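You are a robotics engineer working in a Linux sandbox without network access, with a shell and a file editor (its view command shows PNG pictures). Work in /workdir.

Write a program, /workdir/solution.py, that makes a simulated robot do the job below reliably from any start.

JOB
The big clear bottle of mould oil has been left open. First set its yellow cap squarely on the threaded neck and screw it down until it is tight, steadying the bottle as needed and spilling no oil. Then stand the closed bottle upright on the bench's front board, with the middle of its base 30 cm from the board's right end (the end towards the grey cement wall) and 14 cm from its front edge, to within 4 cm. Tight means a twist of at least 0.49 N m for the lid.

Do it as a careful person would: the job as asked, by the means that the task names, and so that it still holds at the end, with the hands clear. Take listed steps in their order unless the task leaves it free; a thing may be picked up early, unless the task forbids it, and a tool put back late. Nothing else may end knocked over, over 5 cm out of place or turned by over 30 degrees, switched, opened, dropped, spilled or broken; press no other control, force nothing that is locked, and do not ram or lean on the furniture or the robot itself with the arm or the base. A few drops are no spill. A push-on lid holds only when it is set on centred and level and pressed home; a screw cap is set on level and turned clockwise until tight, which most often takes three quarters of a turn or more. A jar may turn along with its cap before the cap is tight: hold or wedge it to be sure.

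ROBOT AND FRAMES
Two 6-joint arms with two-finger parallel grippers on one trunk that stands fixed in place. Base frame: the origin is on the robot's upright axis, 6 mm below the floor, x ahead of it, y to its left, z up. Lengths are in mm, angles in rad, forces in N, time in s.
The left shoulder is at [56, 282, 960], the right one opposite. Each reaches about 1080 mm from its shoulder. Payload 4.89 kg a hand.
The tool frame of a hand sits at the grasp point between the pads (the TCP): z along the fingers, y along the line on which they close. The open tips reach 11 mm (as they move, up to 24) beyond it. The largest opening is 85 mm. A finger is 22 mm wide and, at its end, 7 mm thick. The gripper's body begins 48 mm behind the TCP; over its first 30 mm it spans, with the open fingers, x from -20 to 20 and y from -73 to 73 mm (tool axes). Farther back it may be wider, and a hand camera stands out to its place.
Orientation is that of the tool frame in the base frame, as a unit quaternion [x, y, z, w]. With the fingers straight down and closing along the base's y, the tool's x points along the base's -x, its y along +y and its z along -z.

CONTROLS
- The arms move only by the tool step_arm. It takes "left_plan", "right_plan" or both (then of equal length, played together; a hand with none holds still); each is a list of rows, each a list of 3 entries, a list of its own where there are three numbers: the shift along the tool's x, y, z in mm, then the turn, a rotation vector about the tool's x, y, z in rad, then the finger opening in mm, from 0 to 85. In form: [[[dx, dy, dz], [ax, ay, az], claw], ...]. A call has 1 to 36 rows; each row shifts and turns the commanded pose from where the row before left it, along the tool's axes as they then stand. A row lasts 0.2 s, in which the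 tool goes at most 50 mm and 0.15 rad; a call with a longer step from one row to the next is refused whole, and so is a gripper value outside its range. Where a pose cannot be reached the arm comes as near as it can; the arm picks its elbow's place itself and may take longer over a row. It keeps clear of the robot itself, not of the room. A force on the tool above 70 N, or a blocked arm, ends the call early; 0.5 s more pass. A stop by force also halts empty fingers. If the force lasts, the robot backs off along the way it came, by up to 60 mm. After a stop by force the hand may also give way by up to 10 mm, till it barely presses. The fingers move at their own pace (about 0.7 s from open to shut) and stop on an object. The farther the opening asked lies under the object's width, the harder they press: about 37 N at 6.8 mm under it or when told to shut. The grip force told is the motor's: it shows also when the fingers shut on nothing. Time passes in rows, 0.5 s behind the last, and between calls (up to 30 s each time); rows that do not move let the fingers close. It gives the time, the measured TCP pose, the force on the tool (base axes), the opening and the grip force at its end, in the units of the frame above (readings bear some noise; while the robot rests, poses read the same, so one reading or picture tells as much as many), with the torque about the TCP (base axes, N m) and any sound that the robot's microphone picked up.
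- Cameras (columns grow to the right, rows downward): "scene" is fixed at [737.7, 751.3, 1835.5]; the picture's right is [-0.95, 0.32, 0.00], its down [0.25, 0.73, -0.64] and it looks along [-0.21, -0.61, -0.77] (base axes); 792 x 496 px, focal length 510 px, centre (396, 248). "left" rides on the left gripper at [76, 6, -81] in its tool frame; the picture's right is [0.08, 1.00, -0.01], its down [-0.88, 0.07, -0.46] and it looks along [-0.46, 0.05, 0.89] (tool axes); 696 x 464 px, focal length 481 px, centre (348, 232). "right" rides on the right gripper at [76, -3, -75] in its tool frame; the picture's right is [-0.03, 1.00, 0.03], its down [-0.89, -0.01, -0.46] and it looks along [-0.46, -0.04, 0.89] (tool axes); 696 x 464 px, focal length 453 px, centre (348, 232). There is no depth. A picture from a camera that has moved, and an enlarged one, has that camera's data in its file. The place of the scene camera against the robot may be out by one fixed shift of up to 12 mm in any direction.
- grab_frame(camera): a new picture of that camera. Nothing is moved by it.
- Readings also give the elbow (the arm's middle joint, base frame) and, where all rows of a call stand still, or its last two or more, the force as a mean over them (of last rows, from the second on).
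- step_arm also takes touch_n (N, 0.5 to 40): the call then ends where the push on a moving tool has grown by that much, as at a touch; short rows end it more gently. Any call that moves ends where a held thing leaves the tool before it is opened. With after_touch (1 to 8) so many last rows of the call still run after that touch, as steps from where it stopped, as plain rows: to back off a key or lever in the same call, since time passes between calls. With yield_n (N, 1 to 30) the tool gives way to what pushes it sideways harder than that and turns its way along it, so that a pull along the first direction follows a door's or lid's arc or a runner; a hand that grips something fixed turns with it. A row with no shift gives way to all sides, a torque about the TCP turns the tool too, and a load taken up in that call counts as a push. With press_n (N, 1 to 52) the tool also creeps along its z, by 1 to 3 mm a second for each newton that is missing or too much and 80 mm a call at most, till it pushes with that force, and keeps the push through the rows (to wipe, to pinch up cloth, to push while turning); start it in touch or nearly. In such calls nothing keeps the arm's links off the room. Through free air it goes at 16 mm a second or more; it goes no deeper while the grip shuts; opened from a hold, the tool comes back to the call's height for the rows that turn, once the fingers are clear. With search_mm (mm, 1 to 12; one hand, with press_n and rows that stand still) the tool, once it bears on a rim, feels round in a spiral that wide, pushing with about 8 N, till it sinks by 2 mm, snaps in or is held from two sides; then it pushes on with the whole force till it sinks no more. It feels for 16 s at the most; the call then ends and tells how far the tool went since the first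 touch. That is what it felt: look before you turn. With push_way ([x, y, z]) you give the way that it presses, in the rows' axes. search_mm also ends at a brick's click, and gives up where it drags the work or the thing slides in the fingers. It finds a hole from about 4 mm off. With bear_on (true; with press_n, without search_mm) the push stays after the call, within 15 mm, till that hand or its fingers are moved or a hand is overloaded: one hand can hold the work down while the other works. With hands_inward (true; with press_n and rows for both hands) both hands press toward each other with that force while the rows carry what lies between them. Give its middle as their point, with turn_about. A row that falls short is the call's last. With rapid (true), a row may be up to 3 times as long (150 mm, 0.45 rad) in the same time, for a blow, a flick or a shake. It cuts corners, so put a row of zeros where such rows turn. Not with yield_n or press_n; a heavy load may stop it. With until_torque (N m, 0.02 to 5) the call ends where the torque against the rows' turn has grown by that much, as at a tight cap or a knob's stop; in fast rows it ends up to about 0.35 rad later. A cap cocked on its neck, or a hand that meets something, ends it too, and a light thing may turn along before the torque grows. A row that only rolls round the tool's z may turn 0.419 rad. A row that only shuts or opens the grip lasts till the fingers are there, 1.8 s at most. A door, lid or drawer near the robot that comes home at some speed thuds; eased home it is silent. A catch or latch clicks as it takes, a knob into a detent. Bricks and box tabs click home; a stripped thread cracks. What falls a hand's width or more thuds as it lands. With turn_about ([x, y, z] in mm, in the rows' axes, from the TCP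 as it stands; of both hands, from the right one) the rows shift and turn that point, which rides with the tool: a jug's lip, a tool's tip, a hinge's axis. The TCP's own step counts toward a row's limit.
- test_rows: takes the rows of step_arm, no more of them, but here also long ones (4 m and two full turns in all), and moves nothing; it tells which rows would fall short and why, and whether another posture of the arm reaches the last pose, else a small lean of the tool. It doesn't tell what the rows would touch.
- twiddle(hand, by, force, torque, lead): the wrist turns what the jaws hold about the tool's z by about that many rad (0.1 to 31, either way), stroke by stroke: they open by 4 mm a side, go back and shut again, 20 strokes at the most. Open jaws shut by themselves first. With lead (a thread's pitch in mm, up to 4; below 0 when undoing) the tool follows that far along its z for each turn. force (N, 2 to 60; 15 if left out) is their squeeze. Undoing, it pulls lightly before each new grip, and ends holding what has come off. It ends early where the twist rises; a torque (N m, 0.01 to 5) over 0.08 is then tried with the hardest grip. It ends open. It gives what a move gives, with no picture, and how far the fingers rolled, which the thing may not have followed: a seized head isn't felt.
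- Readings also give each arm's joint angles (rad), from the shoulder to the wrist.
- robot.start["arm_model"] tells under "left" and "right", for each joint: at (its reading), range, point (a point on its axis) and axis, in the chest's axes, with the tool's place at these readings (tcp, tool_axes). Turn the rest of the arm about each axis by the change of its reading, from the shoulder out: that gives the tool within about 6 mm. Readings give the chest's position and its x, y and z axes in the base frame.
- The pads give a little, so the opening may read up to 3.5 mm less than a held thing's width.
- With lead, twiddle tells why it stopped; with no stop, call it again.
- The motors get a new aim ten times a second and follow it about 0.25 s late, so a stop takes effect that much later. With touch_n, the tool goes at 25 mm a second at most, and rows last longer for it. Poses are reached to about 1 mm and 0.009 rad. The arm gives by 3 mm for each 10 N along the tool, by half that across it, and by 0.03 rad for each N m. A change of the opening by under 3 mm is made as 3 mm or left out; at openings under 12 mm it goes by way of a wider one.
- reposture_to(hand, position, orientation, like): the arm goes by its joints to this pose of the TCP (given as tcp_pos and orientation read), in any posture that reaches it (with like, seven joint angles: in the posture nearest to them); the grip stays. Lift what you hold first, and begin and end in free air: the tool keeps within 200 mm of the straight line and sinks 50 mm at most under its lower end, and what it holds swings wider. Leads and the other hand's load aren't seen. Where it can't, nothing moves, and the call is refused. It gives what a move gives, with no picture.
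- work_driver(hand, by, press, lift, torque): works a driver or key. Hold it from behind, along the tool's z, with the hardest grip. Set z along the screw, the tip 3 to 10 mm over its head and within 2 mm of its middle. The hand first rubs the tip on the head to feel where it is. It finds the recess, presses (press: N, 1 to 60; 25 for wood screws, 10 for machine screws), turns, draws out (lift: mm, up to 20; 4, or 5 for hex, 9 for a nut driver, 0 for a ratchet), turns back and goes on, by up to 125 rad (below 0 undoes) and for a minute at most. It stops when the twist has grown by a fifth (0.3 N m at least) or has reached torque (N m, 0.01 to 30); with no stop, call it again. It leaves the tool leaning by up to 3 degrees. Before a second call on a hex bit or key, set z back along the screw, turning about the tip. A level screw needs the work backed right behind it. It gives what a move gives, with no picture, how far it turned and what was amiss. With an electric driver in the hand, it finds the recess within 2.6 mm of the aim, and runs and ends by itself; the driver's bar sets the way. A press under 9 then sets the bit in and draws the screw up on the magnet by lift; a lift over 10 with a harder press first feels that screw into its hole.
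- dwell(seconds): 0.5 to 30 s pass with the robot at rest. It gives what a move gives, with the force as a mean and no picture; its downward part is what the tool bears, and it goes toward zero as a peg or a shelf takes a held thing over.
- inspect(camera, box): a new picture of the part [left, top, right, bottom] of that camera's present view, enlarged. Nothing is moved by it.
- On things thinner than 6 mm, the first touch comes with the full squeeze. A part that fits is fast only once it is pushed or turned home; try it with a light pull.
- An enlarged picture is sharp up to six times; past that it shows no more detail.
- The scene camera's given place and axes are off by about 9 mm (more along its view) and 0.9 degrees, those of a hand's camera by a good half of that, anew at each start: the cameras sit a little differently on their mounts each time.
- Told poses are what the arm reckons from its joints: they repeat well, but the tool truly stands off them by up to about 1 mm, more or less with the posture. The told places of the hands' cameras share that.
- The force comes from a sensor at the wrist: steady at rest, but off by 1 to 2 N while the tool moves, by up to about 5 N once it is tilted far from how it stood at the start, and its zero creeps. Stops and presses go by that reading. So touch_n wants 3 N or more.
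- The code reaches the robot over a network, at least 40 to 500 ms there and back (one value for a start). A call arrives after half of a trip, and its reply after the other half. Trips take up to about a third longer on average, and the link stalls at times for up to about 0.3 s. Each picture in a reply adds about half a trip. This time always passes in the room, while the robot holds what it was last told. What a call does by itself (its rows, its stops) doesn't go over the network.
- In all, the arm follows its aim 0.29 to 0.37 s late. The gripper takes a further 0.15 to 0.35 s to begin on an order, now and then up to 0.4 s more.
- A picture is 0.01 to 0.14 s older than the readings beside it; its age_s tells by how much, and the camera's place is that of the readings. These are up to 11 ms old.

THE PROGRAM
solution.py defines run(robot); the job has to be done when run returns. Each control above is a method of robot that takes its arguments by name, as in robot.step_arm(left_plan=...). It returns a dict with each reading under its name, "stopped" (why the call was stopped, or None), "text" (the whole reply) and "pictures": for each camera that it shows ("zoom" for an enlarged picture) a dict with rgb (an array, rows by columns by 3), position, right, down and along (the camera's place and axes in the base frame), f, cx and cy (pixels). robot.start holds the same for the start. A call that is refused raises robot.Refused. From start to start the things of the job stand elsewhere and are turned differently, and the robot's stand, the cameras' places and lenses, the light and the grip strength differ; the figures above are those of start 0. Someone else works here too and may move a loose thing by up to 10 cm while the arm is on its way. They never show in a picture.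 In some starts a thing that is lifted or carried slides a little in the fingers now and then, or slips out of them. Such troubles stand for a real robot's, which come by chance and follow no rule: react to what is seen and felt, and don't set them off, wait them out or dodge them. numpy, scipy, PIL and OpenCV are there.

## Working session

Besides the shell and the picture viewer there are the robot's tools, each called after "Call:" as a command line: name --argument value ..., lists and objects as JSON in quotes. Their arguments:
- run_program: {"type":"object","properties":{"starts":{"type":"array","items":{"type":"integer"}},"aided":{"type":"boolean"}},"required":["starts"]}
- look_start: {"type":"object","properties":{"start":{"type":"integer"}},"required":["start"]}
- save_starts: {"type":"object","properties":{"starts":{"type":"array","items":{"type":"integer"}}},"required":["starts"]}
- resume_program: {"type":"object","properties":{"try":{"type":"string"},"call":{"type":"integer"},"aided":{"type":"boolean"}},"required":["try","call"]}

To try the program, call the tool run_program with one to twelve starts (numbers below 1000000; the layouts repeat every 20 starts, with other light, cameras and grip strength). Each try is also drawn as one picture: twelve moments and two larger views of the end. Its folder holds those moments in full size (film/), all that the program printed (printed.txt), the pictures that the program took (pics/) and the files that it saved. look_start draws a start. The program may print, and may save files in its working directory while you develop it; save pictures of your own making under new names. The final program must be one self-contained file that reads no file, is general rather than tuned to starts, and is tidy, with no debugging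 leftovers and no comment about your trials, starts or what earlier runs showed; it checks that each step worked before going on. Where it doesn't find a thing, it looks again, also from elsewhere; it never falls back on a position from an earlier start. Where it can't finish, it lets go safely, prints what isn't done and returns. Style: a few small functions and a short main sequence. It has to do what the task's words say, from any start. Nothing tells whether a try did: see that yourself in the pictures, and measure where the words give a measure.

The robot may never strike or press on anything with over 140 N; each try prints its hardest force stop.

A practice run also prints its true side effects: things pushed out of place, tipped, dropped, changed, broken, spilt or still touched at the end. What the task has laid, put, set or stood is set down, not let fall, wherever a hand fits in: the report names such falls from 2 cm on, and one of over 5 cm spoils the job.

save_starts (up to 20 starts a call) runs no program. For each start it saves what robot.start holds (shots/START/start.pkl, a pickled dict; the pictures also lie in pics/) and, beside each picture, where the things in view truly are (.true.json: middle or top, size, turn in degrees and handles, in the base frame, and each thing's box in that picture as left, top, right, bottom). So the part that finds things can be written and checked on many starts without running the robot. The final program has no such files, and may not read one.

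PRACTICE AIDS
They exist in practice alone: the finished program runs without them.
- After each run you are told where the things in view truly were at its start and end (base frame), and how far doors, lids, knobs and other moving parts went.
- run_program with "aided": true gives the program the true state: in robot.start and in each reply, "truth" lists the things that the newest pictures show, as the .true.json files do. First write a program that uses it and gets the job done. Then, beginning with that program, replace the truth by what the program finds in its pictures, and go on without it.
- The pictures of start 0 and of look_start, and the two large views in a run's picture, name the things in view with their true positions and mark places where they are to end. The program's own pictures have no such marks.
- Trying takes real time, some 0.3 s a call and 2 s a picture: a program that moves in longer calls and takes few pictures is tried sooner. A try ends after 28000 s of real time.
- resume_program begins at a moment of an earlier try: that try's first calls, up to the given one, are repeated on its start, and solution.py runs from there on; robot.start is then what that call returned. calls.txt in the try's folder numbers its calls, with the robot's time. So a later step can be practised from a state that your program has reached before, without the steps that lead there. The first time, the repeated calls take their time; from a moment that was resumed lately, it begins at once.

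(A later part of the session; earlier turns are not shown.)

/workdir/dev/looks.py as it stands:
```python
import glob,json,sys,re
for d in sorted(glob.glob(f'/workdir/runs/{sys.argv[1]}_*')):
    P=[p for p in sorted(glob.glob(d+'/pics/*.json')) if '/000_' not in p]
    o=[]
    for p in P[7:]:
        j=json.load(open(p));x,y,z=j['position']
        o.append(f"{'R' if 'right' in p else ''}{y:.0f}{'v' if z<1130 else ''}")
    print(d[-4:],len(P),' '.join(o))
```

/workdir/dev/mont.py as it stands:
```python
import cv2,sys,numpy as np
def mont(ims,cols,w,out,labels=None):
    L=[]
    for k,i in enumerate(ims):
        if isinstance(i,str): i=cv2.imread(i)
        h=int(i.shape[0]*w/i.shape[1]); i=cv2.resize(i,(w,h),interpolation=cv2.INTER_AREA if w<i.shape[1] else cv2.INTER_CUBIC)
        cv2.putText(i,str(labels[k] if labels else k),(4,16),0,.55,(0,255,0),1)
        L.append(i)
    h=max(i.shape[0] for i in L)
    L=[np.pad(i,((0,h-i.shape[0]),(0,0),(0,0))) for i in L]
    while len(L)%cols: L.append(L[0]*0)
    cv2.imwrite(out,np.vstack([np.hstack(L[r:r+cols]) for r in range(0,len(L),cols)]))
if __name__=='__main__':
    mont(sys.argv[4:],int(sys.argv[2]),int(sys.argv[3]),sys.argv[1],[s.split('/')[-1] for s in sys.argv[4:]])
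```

Call:
run_program --starts '[2010,2011,2012,2013,2014,2015,2016,2017,2018,2019]'

```text
start 2010: the program ran to its end; ended at 415 s after 152 calls; force stops 0; side effects: none; picture: runs/025_start2010/film.png
truly, at the start (base frame, mm): oil bottle middle [649.0, 494.0, 945.0], turned -63.0 degrees; right of the front board top [670.0, -388.0, 794.0], turned -88.0 degrees
truly, at the end (base frame, mm): oil bottle middle [666.0, -358.0, 945.0], turned -152.0 degrees; right of the front board top [670.0, -388.0, 794.0], turned -88.0 degrees; lid middle [666.0, -358.0, 1090.0], turned 155.0 degrees
The cap is tight and the bottle stands at its place.

start 2011: the program ran to its end; ended at 402 s after 147 calls; force stops 0; side effects: none; picture: runs/025_start2011/film.png
truly, at the start (base frame, mm): oil bottle middle [724.0, 431.0, 957.0], turned 63.0 degrees; right of the front board top [625.0, -539.0, 805.0], turned -97.0 degrees
truly, at the end (base frame, mm): oil bottle middle [631.0, -502.0, 957.0], turned 129.0 degrees; right of the front board top [625.0, -539.0, 805.0], turned -97.0 degrees; lid middle [631.0, -502.0, 1101.0], turned 156.0 degrees
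The cap is tight and the bottle stands at its place.

start 2012: the program ran to its end; ended at 376 s after 146 calls; force stops 0; side effects: none; picture: runs/025_start2012/film.png
truly, at the start (base frame, mm): oil bottle middle [623.0, 456.0, 950.0], turned 42.0 degrees; right of the front board top [606.0, -428.0, 805.0], turned -89.0 degrees
truly, at the end (base frame, mm): oil bottle middle [605.0, -398.0, 950.0], turned 85.0 degrees; right of the front board top [606.0, -428.0, 805.0], turned -89.0 degrees; lid middle [605.0, -398.0, 1089.0], turned 167.0 degrees
The cap is tight and the bottle stands at its place.

start 2013: the program ran to its end; ended at 417 s after 147 calls; force stops 0; side effects: none; picture: runs/025_start2013/film.png
truly, at the start (base frame, mm): oil bottle middle [530.0, 510.0, 922.0], turned -5.0 degrees; right of the front board top [658.0, -396.0, 777.0], turned -85.0 degrees
truly, at the end (base frame, mm): oil bottle middle [659.0, -359.0, 922.0], turned -5.0 degrees; right of the front board top [658.0, -396.0, 777.0], turned -85.0 degrees; lid middle [659.0, -359.0, 1062.0], turned 179.0 degrees
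The cap is tight and the bottle stands at its place.

start 2014: the program ran to its end; ended at 426 s after 163 calls; force stops 0; side effects: none; picture: runs/025_start2014/film.png
truly, at the start (base frame, mm): oil bottle middle [661.0, 452.0, 967.0], turned 121.0 degrees; right of the front board top [573.0, -462.0, 822.0], turned -94.0 degrees
truly, at the end (base frame, mm): oil bottle middle [573.0, -436.0, 967.0], turned 110.0 degrees; right of the front board top [573.0, -462.0, 822.0], turned -94.0 degrees; lid middle [573.0, -436.0, 1105.0], turned 153.0 degrees
The cap is tight and the bottle stands at its place.

start 2015: the program ran to its end; ended at 436 s after 150 calls; force stops 0; side effects: none; picture: runs/025_start2015/film.png
truly, at the start (base frame, mm): oil bottle middle [614.0, 496.0, 926.0], turned -32.0 degrees; right of the front board top [685.0, -417.0, 776.0], turned -84.0 degrees
truly, at the end (base frame, mm): oil bottle middle [679.0, -381.0, 926.0], turned -48.0 degrees; right of the front board top [685.0, -417.0, 776.0], turned -84.0 degrees; lid middle [679.0, -381.0, 1069.0], turned 172.0 degrees
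The cap is tight and the bottle stands at its place.

start 2016: the program ran to its end; ended at 438 s after 150 calls; force stops 0; side effects: none; picture: runs/025_start2016/film.png
truly, at the start (base frame, mm): oil bottle middle [589.0, 622.0, 972.0], turned 168.0 degrees; right of the front board top [650.0, -384.0, 815.0], turned -84.0 degrees
truly, at the end (base frame, mm): oil bottle middle [639.0, -361.0, 972.0], turned 169.0 degrees; right of the front board top [650.0, -384.0, 815.0], turned -84.0 degrees; lid middle [639.0, -361.0, 1122.0], turned -162.0 degrees
The cap is tight and the bottle stands at its place.

start 2017: the program ran to its end; ended at 402 s after 146 calls; force stops 0; side effects: none; picture: runs/025_start2017/film.png
truly, at the start (base frame, mm): oil bottle middle [528.0, 489.0, 972.0], turned -9.0 degrees; right of the front board top [706.0, -383.0, 815.0], turned -83.0 degrees
truly, at the end (base frame, mm): oil bottle middle [698.0, -359.0, 972.0], turned -21.0 degrees; right of the front board top [706.0, -383.0, 815.0], turned -83.0 degrees; lid middle [698.0, -359.0, 1121.0], turned -179.0 degrees
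The cap is tight and the bottle stands at its place.

start 2018: the program ran to its end; ended at 419 s after 145 calls; force stops 0; side effects: none; picture: runs/025_start2018/film.png
truly, at the start (base frame, mm): oil bottle middle [554.0, 471.0, 929.0], turned 39.0 degrees; right of the front board top [679.0, -367.0, 779.0], turned -85.0 degrees
truly, at the end (base frame, mm): oil bottle middle [676.0, -326.0, 929.0], turned 25.0 degrees; right of the front board top [679.0, -367.0, 779.0], turned -85.0 degrees; lid middle [676.0, -326.0, 1072.0], turned -177.0 degrees
The cap is tight and the bottle stands at its place.

start 2019: the program ran to its end; ended at 396 s after 127 calls; force stops 0; side effects: none; picture: runs/025_start2019/film.png
truly, at the start (base frame, mm): oil bottle middle [541.0, 522.0, 924.0], turned -65.0 degrees; right of the front board top [697.0, -368.0, 774.0], turned -85.0 degrees
truly, at the end (base frame, mm): oil bottle middle [541.0, 522.0, 924.0], turned -65.0 degrees; right of the front board top [697.0, -368.0, 774.0], turned -85.0 degrees; lid middle [651.0, 350.0, 794.0], turned -90.0 degrees; front cornice mould middle [833.0, 289.0, 790.0], turned -85.0 degrees; back cornice mould middle [989.0, 303.0, 790.0], turned -85.0 degrees
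Not done: the cap is not tight and the bottle is not at its place, because the cap could not be laid open side down.
```

Call:
run_program --starts '[3000,3001,3002,3003,3004,3005,3006,3007,3008,3009]'

```text
start 3000: the program ran to its end; ended at 682 s after 263 calls; force stops 0; side effects: none; picture: runs/026_start3000/film.png
truly, at the start (base frame, mm): oil bottle middle [658.0, 486.0, 954.0], turned -85.0 degrees; right of the front board top [666.0, -445.0, 806.0], turned -88.0 degrees
truly, at the end (base frame, mm): oil bottle middle [664.0, -411.0, 954.0], turned -148.0 degrees; right of the front board top [666.0, -445.0, 806.0], turned -88.0 degrees; lid middle [664.0, -411.0, 1095.0], turned 97.0 degrees
The cap is tight and the bottle stands at its place.

start 3001: the program ran to its end; ended at 406 s after 148 calls; force stops 0; side effects: none; picture: runs/026_start3001/film.png
truly, at the start (base frame, mm): oil bottle middle [592.0, 595.0, 959.0], turned -174.0 degrees; right of the front board top [647.0, -399.0, 809.0], turned -86.0 degrees
truly, at the end (base frame, mm): oil bottle middle [645.0, -372.0, 959.0], turned -83.0 degrees; right of the front board top [647.0, -399.0, 809.0], turned -86.0 degrees; lid middle [645.0, -372.0, 1102.0], turned -176.0 degrees
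The cap is tight and the bottle stands at its place.

start 3002: the program ran to its end; ended at 437 s after 151 calls; force stops 0; side effects: none; picture: runs/026_start3002/film.png
truly, at the start (base frame, mm): oil bottle middle [598.0, 549.0, 939.0], turned -64.0 degrees; right of the front board top [680.0, -407.0, 793.0], turned -89.0 degrees
truly, at the end (base frame, mm): oil bottle middle [679.0, -374.0, 939.0], turned 9.0 degrees; right of the front board top [680.0, -407.0, 793.0], turned -89.0 degrees; lid middle [679.0, -374.0, 1079.0], turned 179.0 degrees
The cap is tight and the bottle stands at its place.

start 3003: the program ran to its end; ended at 435 s after 146 calls; force stops 0; side effects: none; picture: runs/026_start3003/film.png
truly, at the start (base frame, mm): oil bottle middle [689.0, 474.0, 943.0], turned 11.0 degrees; right of the front board top [591.0, -470.0, 790.0], turned -96.0 degrees
truly, at the end (base frame, mm): oil bottle middle [599.0, -435.0, 943.0], turned -7.0 degrees; right of the front board top [591.0, -470.0, 790.0], turned -96.0 degrees; lid middle [599.0, -435.0, 1089.0], turned 161.0 degrees
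The cap is tight and the bottle stands at its place.

start 3004: the program ran to its end; ended at 378 s after 141 calls; force stops 0; side effects: none; picture: runs/026_start3004/film.png
truly, at the start (base frame, mm): oil bottle middle [676.0, 410.0, 921.0], turned 138.0 degrees; right of the front board top [603.0, -424.0, 772.0], turned -93.0 degrees
truly, at the end (base frame, mm): oil bottle middle [613.0, -386.0, 921.0], turned 114.0 degrees; right of the front board top [603.0, -424.0, 772.0], turned -93.0 degrees; lid middle [613.0, -386.0, 1063.0], turned 162.0 degrees
The cap is tight and the bottle stands at its place.

start 3005: the program ran to its end; ended at 416 s after 154 calls; force stops 0; side effects: none; picture: runs/026_start3005/film.png
truly, at the start (base frame, mm): oil bottle middle [652.0, 428.0, 937.0], turned -119.0 degrees; right of the front board top [587.0, -511.0, 792.0], turned -96.0 degrees
truly, at the end (base frame, mm): oil bottle middle [596.0, -473.0, 937.0], turned -170.0 degrees; right of the front board top [587.0, -511.0, 792.0], turned -96.0 degrees; lid middle [596.0, -473.0, 1076.0], turned 155.0 degrees
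The cap is tight and the bottle stands at its place.

start 3006: the program ran to its end; ended at 502 s after 197 calls; force stops 0; side effects: none; picture: runs/026_start3006/film.png
truly, at the start (base frame, mm): oil bottle middle [662.0, 469.0, 926.0], turned -117.0 degrees; right of the front board top [676.0, -361.0, 785.0], turned -87.0 degrees
truly, at the end (base frame, mm): oil bottle middle [679.0, -325.0, 926.0], turned 178.0 degrees; right of the front board top [676.0, -361.0, 785.0], turned -87.0 degrees; lid middle [679.0, -325.0, 1061.0], turned 178.0 degrees
The cap is tight and the bottle stands at its place.

start 3007: the program ran to its end; ended at 441 s after 154 calls; force stops 0; side effects: none; picture: runs/026_start3007/film.png
truly, at the start (base frame, mm): oil bottle middle [557.0, 563.0, 943.0], turned 122.0 degrees; right of the front board top [658.0, -344.0, 791.0], turned -84.0 degrees
truly, at the end (base frame, mm): oil bottle middle [650.0, -312.0, 943.0], turned 148.0 degrees; right of the front board top [658.0, -344.0, 791.0], turned -84.0 degrees; lid middle [650.0, -312.0, 1088.0], turned -173.0 degrees
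The cap is tight and the bottle stands at its place.

start 3008: the program ran to its end; ended at 459 s after 154 calls; force stops 0; side effects: none; picture: runs/026_start3008/film.png
truly, at the start (base frame, mm): oil bottle middle [633.0, 377.0, 962.0], turned 69.0 degrees; right of the front board top [662.0, -479.0, 809.0], turned -90.0 degrees
truly, at the end (base frame, mm): oil bottle middle [661.0, -446.0, 962.0], turned 40.0 degrees; right of the front board top [662.0, -479.0, 809.0], turned -90.0 degrees; lid middle [661.0, -446.0, 1108.0], turned 165.0 degrees
The cap is tight and the bottle stands at its place.

start 3009: the program ran to its end; ended at 397 s after 152 calls; force stops 0; side effects: none; picture: runs/026_start3009/film.png
truly, at the start (base frame, mm): oil bottle middle [718.0, 483.0, 926.0], turned 178.0 degrees; right of the front board top [656.0, -478.0, 777.0], turned -94.0 degrees
truly, at the end (base frame, mm): oil bottle middle [660.0, -438.0, 926.0], turned 155.0 degrees; right of the front board top [656.0, -478.0, 777.0], turned -94.0 degrees; lid middle [660.0, -438.0, 1068.0], turned 151.0 degrees
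The cap is tight and the bottle stands at its place.
```

```bash
cd /workdir/dev && python3 looks.py 025; python3 looks.py 026; python3 - <<'E'
import glob
from mont import mont
P=[p for p in sorted(glob.glob('/workdir/runs/025_start2019/pics/*.png')) if '/000_' not in p]
F=sorted(glob.glob('/workdir/runs/025_start2019/film/*'))
A=P[14:17]+F[5:11]
mont(A,3,520,'a.png',[a.split('/')[-1] for a in A])
E
sed -n '50,68p' ../runs/025_start2019/calls.txt | tr '\n' ';'; echo; grep grab ../runs/026_start3000/calls.txt | cut -d' ' -f1 | tr '\n' ' '; echo; grep grab ../runs/026_start3006/calls.txt | cut -d' ' -f1 | tr '\n' ' '
```

```text
2010 28 96 159v 161v 82v 235v 159v 160v 496 496 496 2 2 R4 R-1 R-87 R74 R-1 R-536 R2 R-14 R-354
2011 28 116 21v 18v -60v 91v 19v 19v 436 435 387 387 5 5 R-5 R2 R-71 R84 R1 R-544 R-4 R-507
2012 27 98 140v 140v 54v 226v 140v 140v 457 456 456 -1 -1 R6 R6 R-76 R76 R7 R-534 R6 R-390
2013 27 86 148v 148v 76v 229v 148v 148v 507 507 507 -4 -4 R-3 R-2 R-80 R82 R-2 R-543 R-2 R-361
2014 30 108 101v 99v 18v 182v 100v 100v 453 452 452 453 453 453 1 1 R6 R4 R-82 R81 R4 R-536 R6 R-430
2015 27 90 111v 112v 30v 191v 112v 112v 498 498 498 0 0 R3 R10 R-71 R81 R9 R-536 R3 R-376
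2016 27 92 186v 186v 107v 261v 187v 187v 624 624 624 2 2 R4 R7 R-79 R76 R4 R-533 R5 R-355
2017 27 89 174v 175v 97v 249v 175v 175v 492 491 491 2 2 R-2 R-4 R-89 R81 R-4 R-540 R-2 R-360
2018 27 90 171v 171v 96v 248v 170v 171v 469 469 469 -1 -1 R5 R3 R-83 R76 R2 R-533 R2 R-322
2019 24 R-541 97 165v 167v 83v 242v 168v 168v 528 96 96 97 97 96 97 96 96
3000 50 98 114v 115v 26v 199v 116v 115v 486 99 98 130v 98 114v 99 125v 125v 36v 208v 124v 125v 487 98 122v 122v 34v 206v 123v 122v 487 487 487 4 4 R-5 R-2 R-79 R83 R-2 R-543 R-2 R-3 R-4 R-416
3001 27 94 174v 173v 88v 258v 174v 176v 597 598 598 2 2 R-5 R-5 R-83 R78 R-6 R-543 R-5 R-376
3002 28 101 154v 152v 68v 228v 152v 152v 553 552 553 553 4 5 R5 R3 R-83 R80 R3 R-534 R6 R-369
3003 27 114 76v 78v -8v 156v 77v 78v 478 476 476 3 3 R-0 R-4 R-87 R80 R-2 R-540 R-1 R-435
3004 27 102 116v 114v 34v 200v 114v 113v 408 407 407 -3 -3 R6 R5 R-84 R85 R4 R-536 R6 R-379
3005 28 118 49v 48v -35v 118v 48v 48v 435 434 434 370 8 8 R2 R1 R-78 R80 R1 R-540 R1 R-475
3006 36 91 178v 180v 101v 263v 178v 179v 466 467 465 465 468 466 465 465 467 466 466 422 -3 -3 R4 R-1 R-87 R79 R-1 R-537 R4 R-322
3007 28 92 218v 218v 130v 297v 218v 219v 568 567 567 540 6 6 R-3 R0 R-80 R86 R-0 R-542 R-3 R-314
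3008 29 98 62v 63v -16v 144v 62v 63v 375 375 375 -3 79 -2 -2 R5 R6 R-82 R82 R4 R-537 R4 R-443
3009 27 104 48v 48v -26v 127v 48v 48v 480 480 480 -3 -3 R1 R2 R-82 R79 R1 R-538 R3 R-435
50 115.8 s grab_frame;51 119.3 s step_arm;52 124.0 s step_arm;53 125.7 s step_arm;54 125.8 s grab_frame;55 133.6 s step_arm;56 137.4 s step_arm;57 142.6 s step_arm;58 144.8 s step_arm;59 147.2 s step_arm;60 150.0 s step_arm;61 153.8 s step_arm;62 159.2 s step_arm;63 159.4 s grab_frame;64 167.0 s step_arm;65 171.0 s step_arm;66 176.2 s step_arm;67 178.6 s step_arm;68 181.0 s step_arm;
4 6 7 9 11 13 15 18 21 24 27 29 32 37 46 49 63 66 79 82 94 97 100 103 105 108 113 119 122 125 128 131 133 136 141 149 170 171 189 190 216 218 221 223 226 229 231 238 245 262 
4 6 7 9 11 13 15 18 21 24 27 29 32 37 46 52 58 64 69 74 79 86 92 113 114 122 139 140 163 166 169 171 174 177 180 195 
```

View /workdir/dev/a.png

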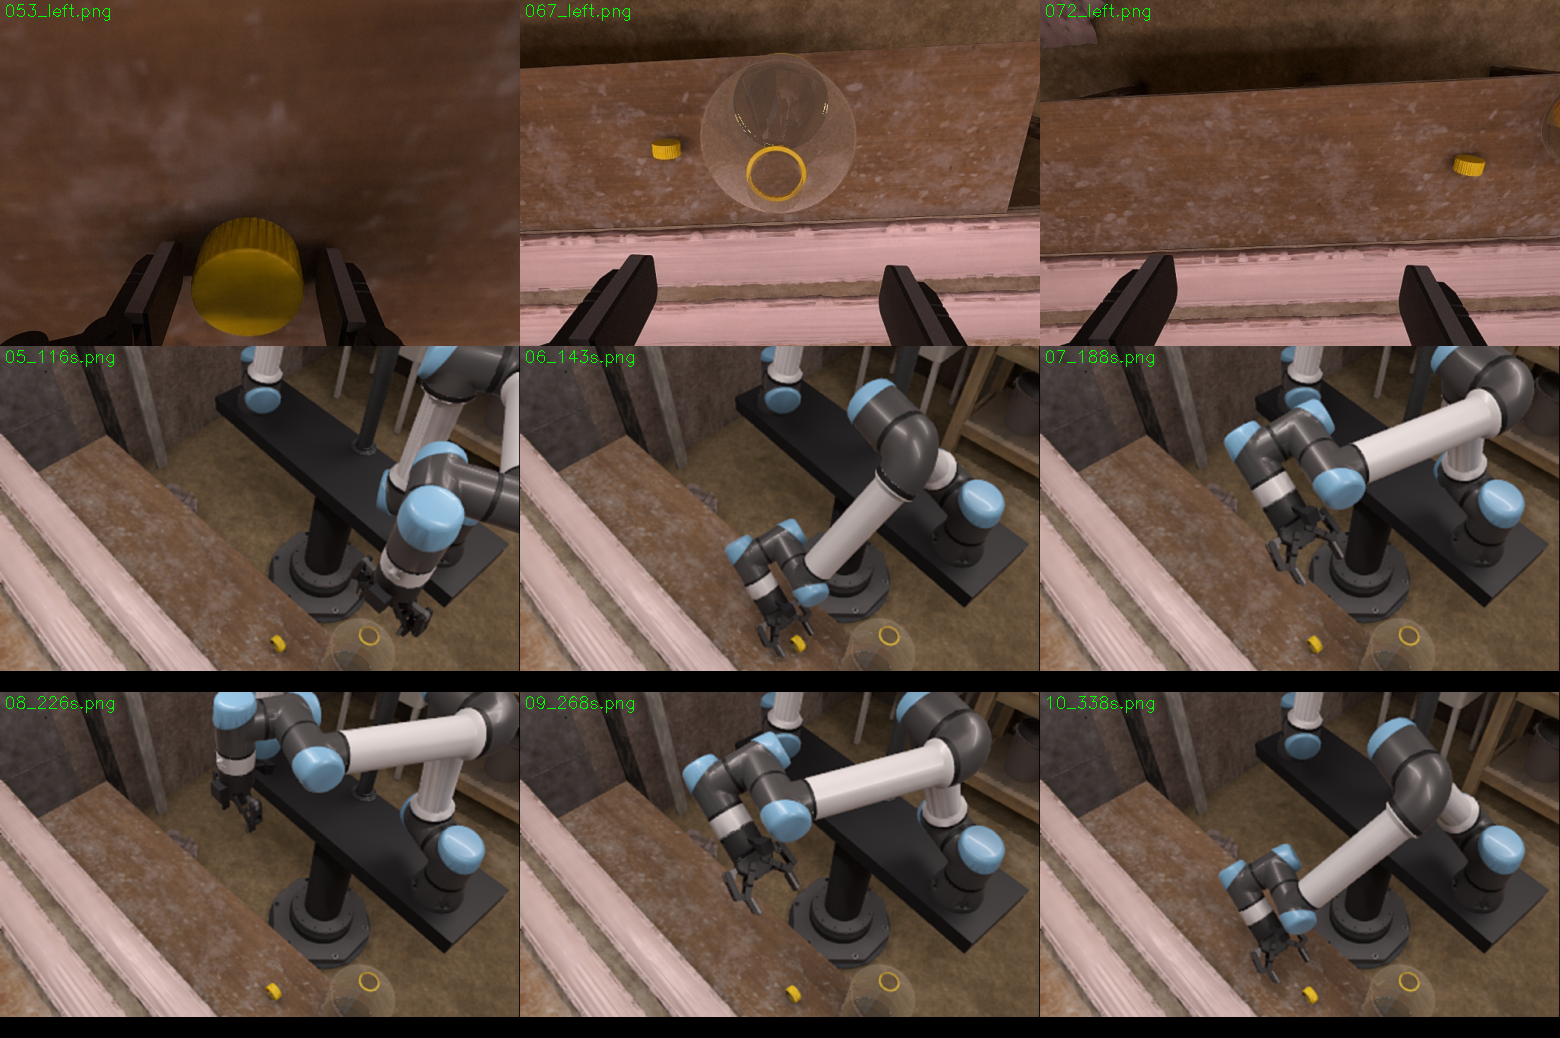

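```bash
cd /workdir && cat dev/core.py | sed -n 1,400p
```

```text
"""Screw the yellow cap tight on the oil bottle, then stand the bottle at its place on the front board.

The left hand fits the cap and brings the bottle to where both hands reach it. There the right hand
steadies it for the final twist, and then takes it to its place. Units are mm, rad, N and N m.
"""
from contextlib import suppress
from dataclasses import dataclass, field, replace
from itertools import product

import cv2
import numpy as np
from numpy.linalg import norm
from scipy.ndimage import gaussian_filter1d, map_coordinates, uniform_filter1d
from scipy.optimize import least_squares
from scipy.spatial.transform import Rotation

FROM_END, FROM_FRONT = 300.0, 140.0
TIGHT = 0.8            # twist to reach, with a margin over the 0.49 N m asked for
OPEN, LOOSE, SHUT = 85.0, 54.0, 0.0
TIPS = 20.4            # how far the loosely opened fingers reach beyond the TCP
HOVER, HOLD = 110.0, 27.0    # TCP above the ring, to look at the bottle's top and to grip it
RADIUS = 19.8          # rough radius of the cap and of the yellow ring on the neck
ROOM = 250.0           # distance from the bottle that the upright hand needs down at the board

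# Proportions, in radii. The clear bottle is found by its ring, which a closed cap joins in one cylinder.
SPAN = {"ring": (-0.01, 0.01), "cap": (-0.49, 0.49), "closed": (-0.01, 1.2)}
RING_TO_MOUTH, RING_TO_BASE = 1.02, 14.0
HELD_OUTLINE = 0.992   # apparent radius of the cap between the fingers
NAMES = {"ring": "open bottle", "cap": "cap", "closed": "closed bottle"}

# Where the hand goes, from a thing's place, to look for it: right above it first, then for wider views.
OVERLOOKS = np.array([(0, 0, HOVER), (-70, 0, 200), (-110, 100, 220), (-110, -100, 220)])

UP, STILL = np.array([0.0, 0.0, 1.0]), (np.zeros(3), np.zeros(3))
WAYS = np.array([[np.cos(angle), np.sin(angle)] for angle in np.radians(np.arange(0, 360, 2))])


class Trouble(Exception):
    """A step could not be completed."""


def unit(vectors):
    return vectors / norm(vectors, axis=-1, keepdims=True)


def across(axis):
    return np.linalg.svd([axis])[2][1:]


def at_height(point, z):
    return np.array([point[0], point[1], z], float)


def apart(a, b):
    return norm(a[:2] - b[:2])


def down(yaw=0.0, lean=0.0):
    """Fingers down; at yaw 0 the camera is on the robot's side, and a positive lean raises it."""
    return Rotation.from_euler("yz", [lean, yaw]) * Rotation.from_quat([0, 1, 0, 0])


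# ---------------------------------------------------------------- seeing

@dataclass
class View:
    """A hand camera's picture; `mount` corrects the camera's told place and axes, in the tool frame."""
    picture: dict
    yellow: np.ndarray
    tool: Rotation
    mount: np.ndarray

    def __post_init__(self):
        told = self.picture
        self.rgb, self.f, self.centre = told["rgb"], told["f"], np.array([told["cx"], told["cy"]]) - 0.5
        self.place = told["position"] + self.tool.apply(self.mount[:3])
        tilt = Rotation.from_rotvec(self.tool.apply(self.mount[3:]) / 600)
        self.axes = tilt.as_matrix() @ np.c_[told["right"], told["down"], told["along"]]

    def project(self, points):
        local = (points - self.place) @ self.axes
        return self.f * local[..., :2] / local[..., 2:] + self.centre

    def rays(self, pixels):
        return unit((pixels - self.centre) / self.f @ self.axes[:, :2].T + self.axes[:, 2])

    def shows(self, pixels):
        return ((pixels > 4) & (pixels < np.array(self.yellow.shape[::-1]) - 5)).all(-1)


@dataclass(eq=False)
class Thing:
    """A yellow cylinder of one of the kinds in SPAN, with the edge pixels that it was last seen by."""
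    kind: str
    pos: np.ndarray
    radius: float = RADIUS
    axis: np.ndarray = field(default_factory=UP.copy)
    view: View = None
    pixels: np.ndarray = None
    score: float = 0.0

    def rims(self):
        rim, (low, high) = WAYS[::2] @ across(self.axis), SPAN[self.kind]
        return self.pos + self.radius * np.r_[rim + low * self.axis, 0.98 * rim + high * self.axis]

    def misfit(self):
        """How far each edge pixel lies outside the silhouette."""
        return (self.pixels @ WAYS.T - (self.view.project(self.rims()) @ WAYS.T).max(0)).max(1)


def sample(image, pixels):
    return map_coordinates(image, [pixels[..., 1], pixels[..., 0]], order=1, mode="nearest")


def outline_of(pixels):
    """Evenly spaced points on the convex hull of the pixels, and the outward normals there."""
    hull = cv2.convexHull(pixels.astype(np.float32))[:, 0]
    hull = np.r_[hull, hull[:1]]
    run_up = np.r_[0, np.cumsum(norm(np.diff(hull, axis=0), axis=1))]
    spaced = np.linspace(0, run_up[-1], 120, endpoint=False)
    points = np.c_[np.interp(spaced, run_up, hull[:, 0]), np.interp(spaced, run_up, hull[:, 1])]
    return points, unit(np.roll(points, -2, 0) - np.roll(points, 2, 0))[:, ::-1] * [1, -1]


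def contrast(view, kind, points, normals):
    """How much yellower most of an outline is inside than outside; a ring also has to be hollow."""
    seen = view.shows(points)
    step = normals * max(np.ptp(points, axis=0).mean() * 0.03, 1.5)
    red, green = (np.median(sample(view.rgb[..., plane], points - step)) for plane in (0, 1))
    if seen.mean() < 0.5 or green < 0.46 * red:
        return 0.0
    inner, outer, core = (sample(view.yellow, at) for at in
                          (points - step, points + 2 * step, (points + points.mean(0)) / 2))
    gain = inner - (np.maximum(outer, core) if kind == "ring" else outer)
    return np.percentile(gain[seen], 25)


def edge_pixels(view, points, normals, reach):
    """The sharpest colour edge near where the yellow ends, along each normal."""
    steps = np.arange(-reach, reach, 0.25)
    lines = points[:, None] + normals[:, None] * steps[:, None]
    slopes = [gaussian_filter1d(sample(plane.astype(np.float32), lines), 2.5, order=1, mode="nearest")
              for plane in (view.yellow, *cv2.split(view.rgb))]
    near = np.exp(-(steps - steps[slopes[0].argmin(1), None]) ** 2 / 8)
    found = lines[np.arange(len(lines)), (near * np.square(slopes[1:]).sum(0)).argmax(1)]
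    return found[view.shows(found) & view.shows(points)]


def fitted(thing, shifts=3, tilts=0):
    """Shift the thing along the first `shifts` base axes, and tilt it if asked, to match its pixels."""
    def moved(x):
        axis = unit(thing.axis + x[shifts:] @ across(thing.axis)[:tilts] / 30)
        return replace(thing, pos=thing.pos + x[:shifts] @ np.eye(3)[:shifts], axis=axis)

    return moved(least_squares(lambda x: moved(x).misfit(), np.zeros(shifts + tilts), x_scale=5.0,
                               loss="cauchy", f_scale=0.7, max_nfev=25).x)


def refined(view, thing, tilts=0, faint=0.07):
    """Snap a rough guess to the picture's edges, and score the match; a `faint` contrast lowers the score."""
    for share in (0.08, 0.02, 0.0):
        points, normals = outline_of(view.project(thing.rims()))
        pixels = edge_pixels(view, points, normals, 3 + share * min(np.ptp(points, axis=0).mean(), 300))
        if len(pixels) < 40:
            return replace(thing, score=0.0)
        thing = fitted(replace(thing, view=view, pixels=pixels), tilts=tilts)
    stands_out = contrast(view, thing.kind, *outline_of(view.project(thing.rims())))
    return replace(thing, score=(np.abs(thing.misfit()) < 1.2).mean() * np.tanh(stands_out / faint))


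def guesses(view, kind, radius):
    """Rough places, judged by size, of the yellow patches that look most like that kind of thing."""
    size, operation, levels = ((25, cv2.MORPH_TOPHAT, np.geomspace(0.04, 0.3, 8)) if kind == "ring"
                               else (11, cv2.MORPH_OPEN, np.geomspace(0.1, 0.7, 12)))
    image = cv2.morphologyEx(view.yellow, operation, cv2.getStructuringElement(cv2.MORPH_ELLIPSE, (size, size)))
    outlines = []
    for level in levels:
        for contour in cv2.findContours(np.uint8(image > level), cv2.RETR_LIST, cv2.CHAIN_APPROX_NONE)[0]:
            narrow, wide = sorted(cv2.minAreaRect(contour)[1])
            if narrow > 14 and wide < min(2.3 * narrow, 300):
                outlines.append(outline_of(contour[:, 0]))
    for points, normals in sorted(outlines, key=lambda outline: -contrast(view, kind, *outline))[:5]:
        if contrast(view, kind, points, normals) > 0.01:
            rays = view.rays(points)
            way = unit(rays.mean(0))
            pos = view.place + way * radius * 1.1 / norm(rays - way, axis=1).mean()
            yield fitted(Thing(kind, pos, radius, view=view, pixels=points[view.shows(points)]))


def matches(view, kind, radius):
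    """Each guess snapped to the picture; a cap that matches badly is also tried lying on its side."""
    for guess in guesses(view, kind, radius):
        upright = refined(view, guess)
        yield upright
        for way in WAYS[:90:23] if kind == "cap" and upright.score < 0.8 else []:
            lying = refined(view, fitted(replace(guess, axis=at_height(way, 0)), tilts=2), tilts=2, faint=0.25)
            yield replace(lying, score=0.85 * lying.score)


def best_of(things):
    things = list(things) #D
    note("cands", [(t.kind, t.pos.round(1), t.axis.round(1) if t.axis[2] < 1 else "", round(t.score, 2)) for t in sorted(things, key=lambda t: -t.score)[:1]]) #D
    return max((thing for thing in things if thing.score > 0.45), key=lambda thing: thing.score, default=None)


def spot(view, kind, radius=RADIUS, height=None):
    """The best match for that kind of thing, or None. Its size has to agree with its height, if known."""
    best = best_of(thing for thing in matches(view, kind, radius)
                   if view.shows(view.project(thing.rims())).mean() > 0.75
                   and (height is None or abs(thing.pos[2] - height) < 20 + 0.12 * (view.place[2] - height)))
    if not best or height is None:
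        return best
    way = best.pos - view.place
    return fitted(replace(best, pos=view.place + way * (height - view.place[2]) / way[2]), shifts=2)


def upturned(cap):
    """A cap with its open side up shows a bright rim round a dark hollow."""
    top, circle = cap.pos + SPAN["cap"][1] * cap.radius * UP, cap.radius * WAYS @ across(UP)
    light = cap.view.rgb[..., :2].sum(-1, dtype=float) + 1
    rim, inside = (sample(light, cap.view.project(top + share * circle)) for share in (0.92, 0.72))
    note("HOLLOW", np.median(rim / inside).round(2)) #D
    return np.median(rim / inside) > 1.5


@dataclass
class Board:
    """The front board's right front corner, and the ways in from its front edge and from its right end."""
    corner: np.ndarray
    axes: np.ndarray

    @property
    def goal(self):
        return self.corner + [FROM_FRONT, FROM_END] @ self.axes

    def lane(self, y, inward=125.0):
        """The place on the board at that y; in the middle of its free strip, unless told otherwise."""
        start = self.corner + inward * self.axes[0]
        return start + self.axes[1] * (y - start[1]) / self.axes[1, 1]


def spot_board(view, height):
    """The board, by the corner where two long bright edges meet at a right angle, or None."""
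    light = np.log(cv2.GaussianBlur(view.rgb[..., 0].astype(np.float32), (0, 0), 1.0) + 10)
    middle = view.place + view.axes[:, 2] * (height - view.place[2]) / view.axes[2, 2]
    grid = np.stack(np.mgrid[-400:400:2, -400:400:2], -1)
    found, least = None, 0.75
    for heading in np.radians(np.arange(-20, 20, 0.5)):
        axes = Rotation.from_rotvec(UP * heading).as_matrix().T[:2]
        points = middle + grid @ axes
        plan = cv2.remap(light, view.project(points).astype(np.float32), None, cv2.INTER_LINEAR, borderValue=np.nan)
        front, end = (uniform_filter1d(np.tanh(np.nan_to_num(rise) / 0.05), 111, 1 - way, mode="constant", origin=-55)
                      for way, rise in enumerate(np.gradient(plan)))
        score = front.clip(0) * end.clip(0)
        if score.max() > least:
            found, least = Board(points.reshape(-1, 3)[score.argmax()], axes), score.max()
    note("corner", found and found.goal, least) #D
    return found


# ---------------------------------------------------------------- moving

class Arm:
    """One arm with its gripper and hand camera. Both arms share the newest `readings`."""

    def __init__(self, robot, side, readings):
        self.robot, self.side, self.readings = robot, side, readings
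        self.claw, self.aim, self.clear = OPEN, down(), 0.0
        self.mount, self.surveys, self.gauged = np.zeros(6), {}, False

    def read(self, name):
        return np.array(self.readings[f"{self.side}_{name}"], float)

    @property
    def pos(self):
        return self.read("tcp_pos")

    @property
    def rot(self):
        return Rotation.from_quat(self.read("orientation"))

    @property
    def roll(self):
        """The wrist's angle; it falls as the hand turns clockwise."""
        return self.read("joint angles")[-1]

    @property
    def holding(self):
        return self.claw == SHUT and self.read("grip_width") > 28

    def step(self, rows, **options):
        """Play (shift, turn) rows; returns why the arm stopped early, if it did."""
        for first in range(0, len(rows), 36):
            plan = [[shift.tolist(), turn.tolist(), self.claw] for shift, turn in rows[first:first + 36]]
            self.readings.update(self.robot.step_arm(**{f"{self.side}_plan": plan}, **options))
            if self.readings["stopped"]:
                break
        return self.readings["stopped"]

    def go(self, pos, rot=None, pace=40.0, **options):
        """Move straight to a pose at up to `pace` mm a row, easing fast moves in and out, then settle."""
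        self.aim = self.aim if rot is None else rot
        start, shift, turn = self.rot, pos - self.pos, (self.rot.inv() * self.aim).as_rotvec()
        eased = pace > 5
        count = int(max(norm(shift) / pace, norm(turn) / 0.14) * (1.5 if eased else 1)) + 1
        shares = np.linspace(0, 1, count + 1)
        shares = shares ** 2 * (3 - 2 * shares) if eased else shares
        rows = [((start * Rotation.from_rotvec(turn * a)).inv().apply(shift * (b - a)), turn * (b - a))
                for a, b in zip(shares, shares[1:])]
        return self.step(rows + [STILL] * 3, **options)

    def travel(self, pos, rot=None):
        """Go through free air; below the `clear` height, up first and down last."""
        level = min(max(self.pos[2], pos[2]), self.clear)
        legs = [(at_height(end, max(end[2], level)), turn) for end, turn in ((self.pos, None), (pos, rot))]
        for point, turn in legs + [(pos, None)]:
            if norm(point - self.pos) > 3 or (turn is not None and (turn * self.rot.inv()).magnitude() > 0.03):
                if self.go(point, turn) and self.claw != SHUT:
                    raise Trouble(f"the {self.side} arm was stopped on its way")

    def turn(self, angle, pace, **options):
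        """Turn clockwise about the vertical at `pace` rad a row."""
        count = int(abs(angle) / pace) + 1
        stopped = self.step([(np.zeros(3), self.aim.inv().apply(-UP * angle / count))] * count + [STILL] * 3, **options)
        self.aim = Rotation.from_rotvec((self.rot * self.aim.inv()).as_rotvec() * UP) * self.aim
        return stopped

    def grip(self, claw):
        self.claw = claw
        self.step([STILL] * 3)
        return self.holding

    def look(self):
        picture = self.robot.grab_frame(camera=self.side)["pictures"][self.side]
        _, green, blue = cv2.split(cv2.GaussianBlur(picture["rgb"].astype(np.float32), (0, 0), 1.0))
        return View(picture, (green - blue) / (green + blue + 12), self.rot, self.mount)

    def calibrate(self, thing, sights, height=None):
        """Fit the camera's mount and all surveyed things to their sights; False if the sights disagree.

        Looking straight down cannot tell the camera's own height: the first known `height` of a thing does.
        """
        height = None if self.gauged else height
        surveys = dict(self.surveys)
        sights = [replace(sight, pixels=sight.pixels[np.abs(sight.misfit()) < 1.5]) for sight in sights]
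        surveys[thing] = surveys.pop(thing, []) + sights

        def unpack(x):
            return [[replace(sight, view=replace(sight.view, mount=x[:6]), pos=shape[:3], radius=shape[3])
                     for sight in group] for group, shape in zip(surveys.values(), x[6:].reshape(-1, 4))]

        def misfit(x):
            level = x[2] - self.mount[2] if height is None else x[-2] - height
            return np.concatenate([0.3 * x[:6], [10 * level]] + [s.misfit() for group in unpack(x) for s in group])

        guess = np.concatenate([self.mount] + [[*group[0].pos, group[0].radius] for group in surveys.values()])
        best = least_squares(misfit, guess, max_nfev=30).x
        note("calib", best[:6].round(1), best[-4:].round(1), np.round([np.abs(s.misfit()).mean() for g in unpack(best) for s in g], 2)) #D
        if max(np.abs(sight.misfit()).mean() for sight in unpack(best)[-1]) > 1.5 or np.abs(best[:6]).max() > 30:
            return False
        thing.pos, self.mount = surveys[thing][0].pos, best[:6]
        self.gauged |= height is not None
        for (known, before), after in zip(surveys.items(), unpack(best)):
            known.pos, known.radius = known.pos + after[0].pos - before[0].pos, after[0].radius
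            self.surveys[known] = after
        return True


# ---------------------------------------------------------------- finding things

def search(arm, kind, vantages, radius=RADIUS, height=None):
    """Look from one place after another until the thing shows."""
    for vantage in vantages:
        arm.travel(vantage, down())
        thing = spot(arm.look(), kind, radius, height)
        if thing:
            return thing
    raise Trouble(f"the {NAMES[kind]} was not found")


def find_again(arm, thing):
    """Hover above a thing seen before and update its place, following it if it has been moved."""
    for _ in range(4):
        seen = search(arm, thing.kind, thing.pos + OVERLOOKS, thing.radius, thing.pos[2])
        thing.pos, thing.axis, thing.view, thing.pixels = seen.pos, seen.axis, seen.view, seen.pixels
        if norm(thing.pos + OVERLOOKS[0] - arm.pos) < 25:
            return
    raise Trouble(f"the {arm.side} hand cannot get above the {NAMES[thing.kind]}")


def survey(arm, thing, low, height=None):
    """Measure a thing from far and near and from three sides, which also calibrates the hand's camera."""
    stations = ((-50, 0, low + 85), 0), ((0, 0, low), 1.5), ((0, 0, low), -1.5), ((0, 0, low + 15), 0)
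    for _ in range(4):
        sights = []
        for offset, yaw in stations:
            arm.travel(thing.pos + offset, down(yaw))
            sight = spot(arm.look(), thing.kind, thing.radius, thing.pos[2])
            if not sight or apart(sight.pos, thing.pos) > 40:
                break
```

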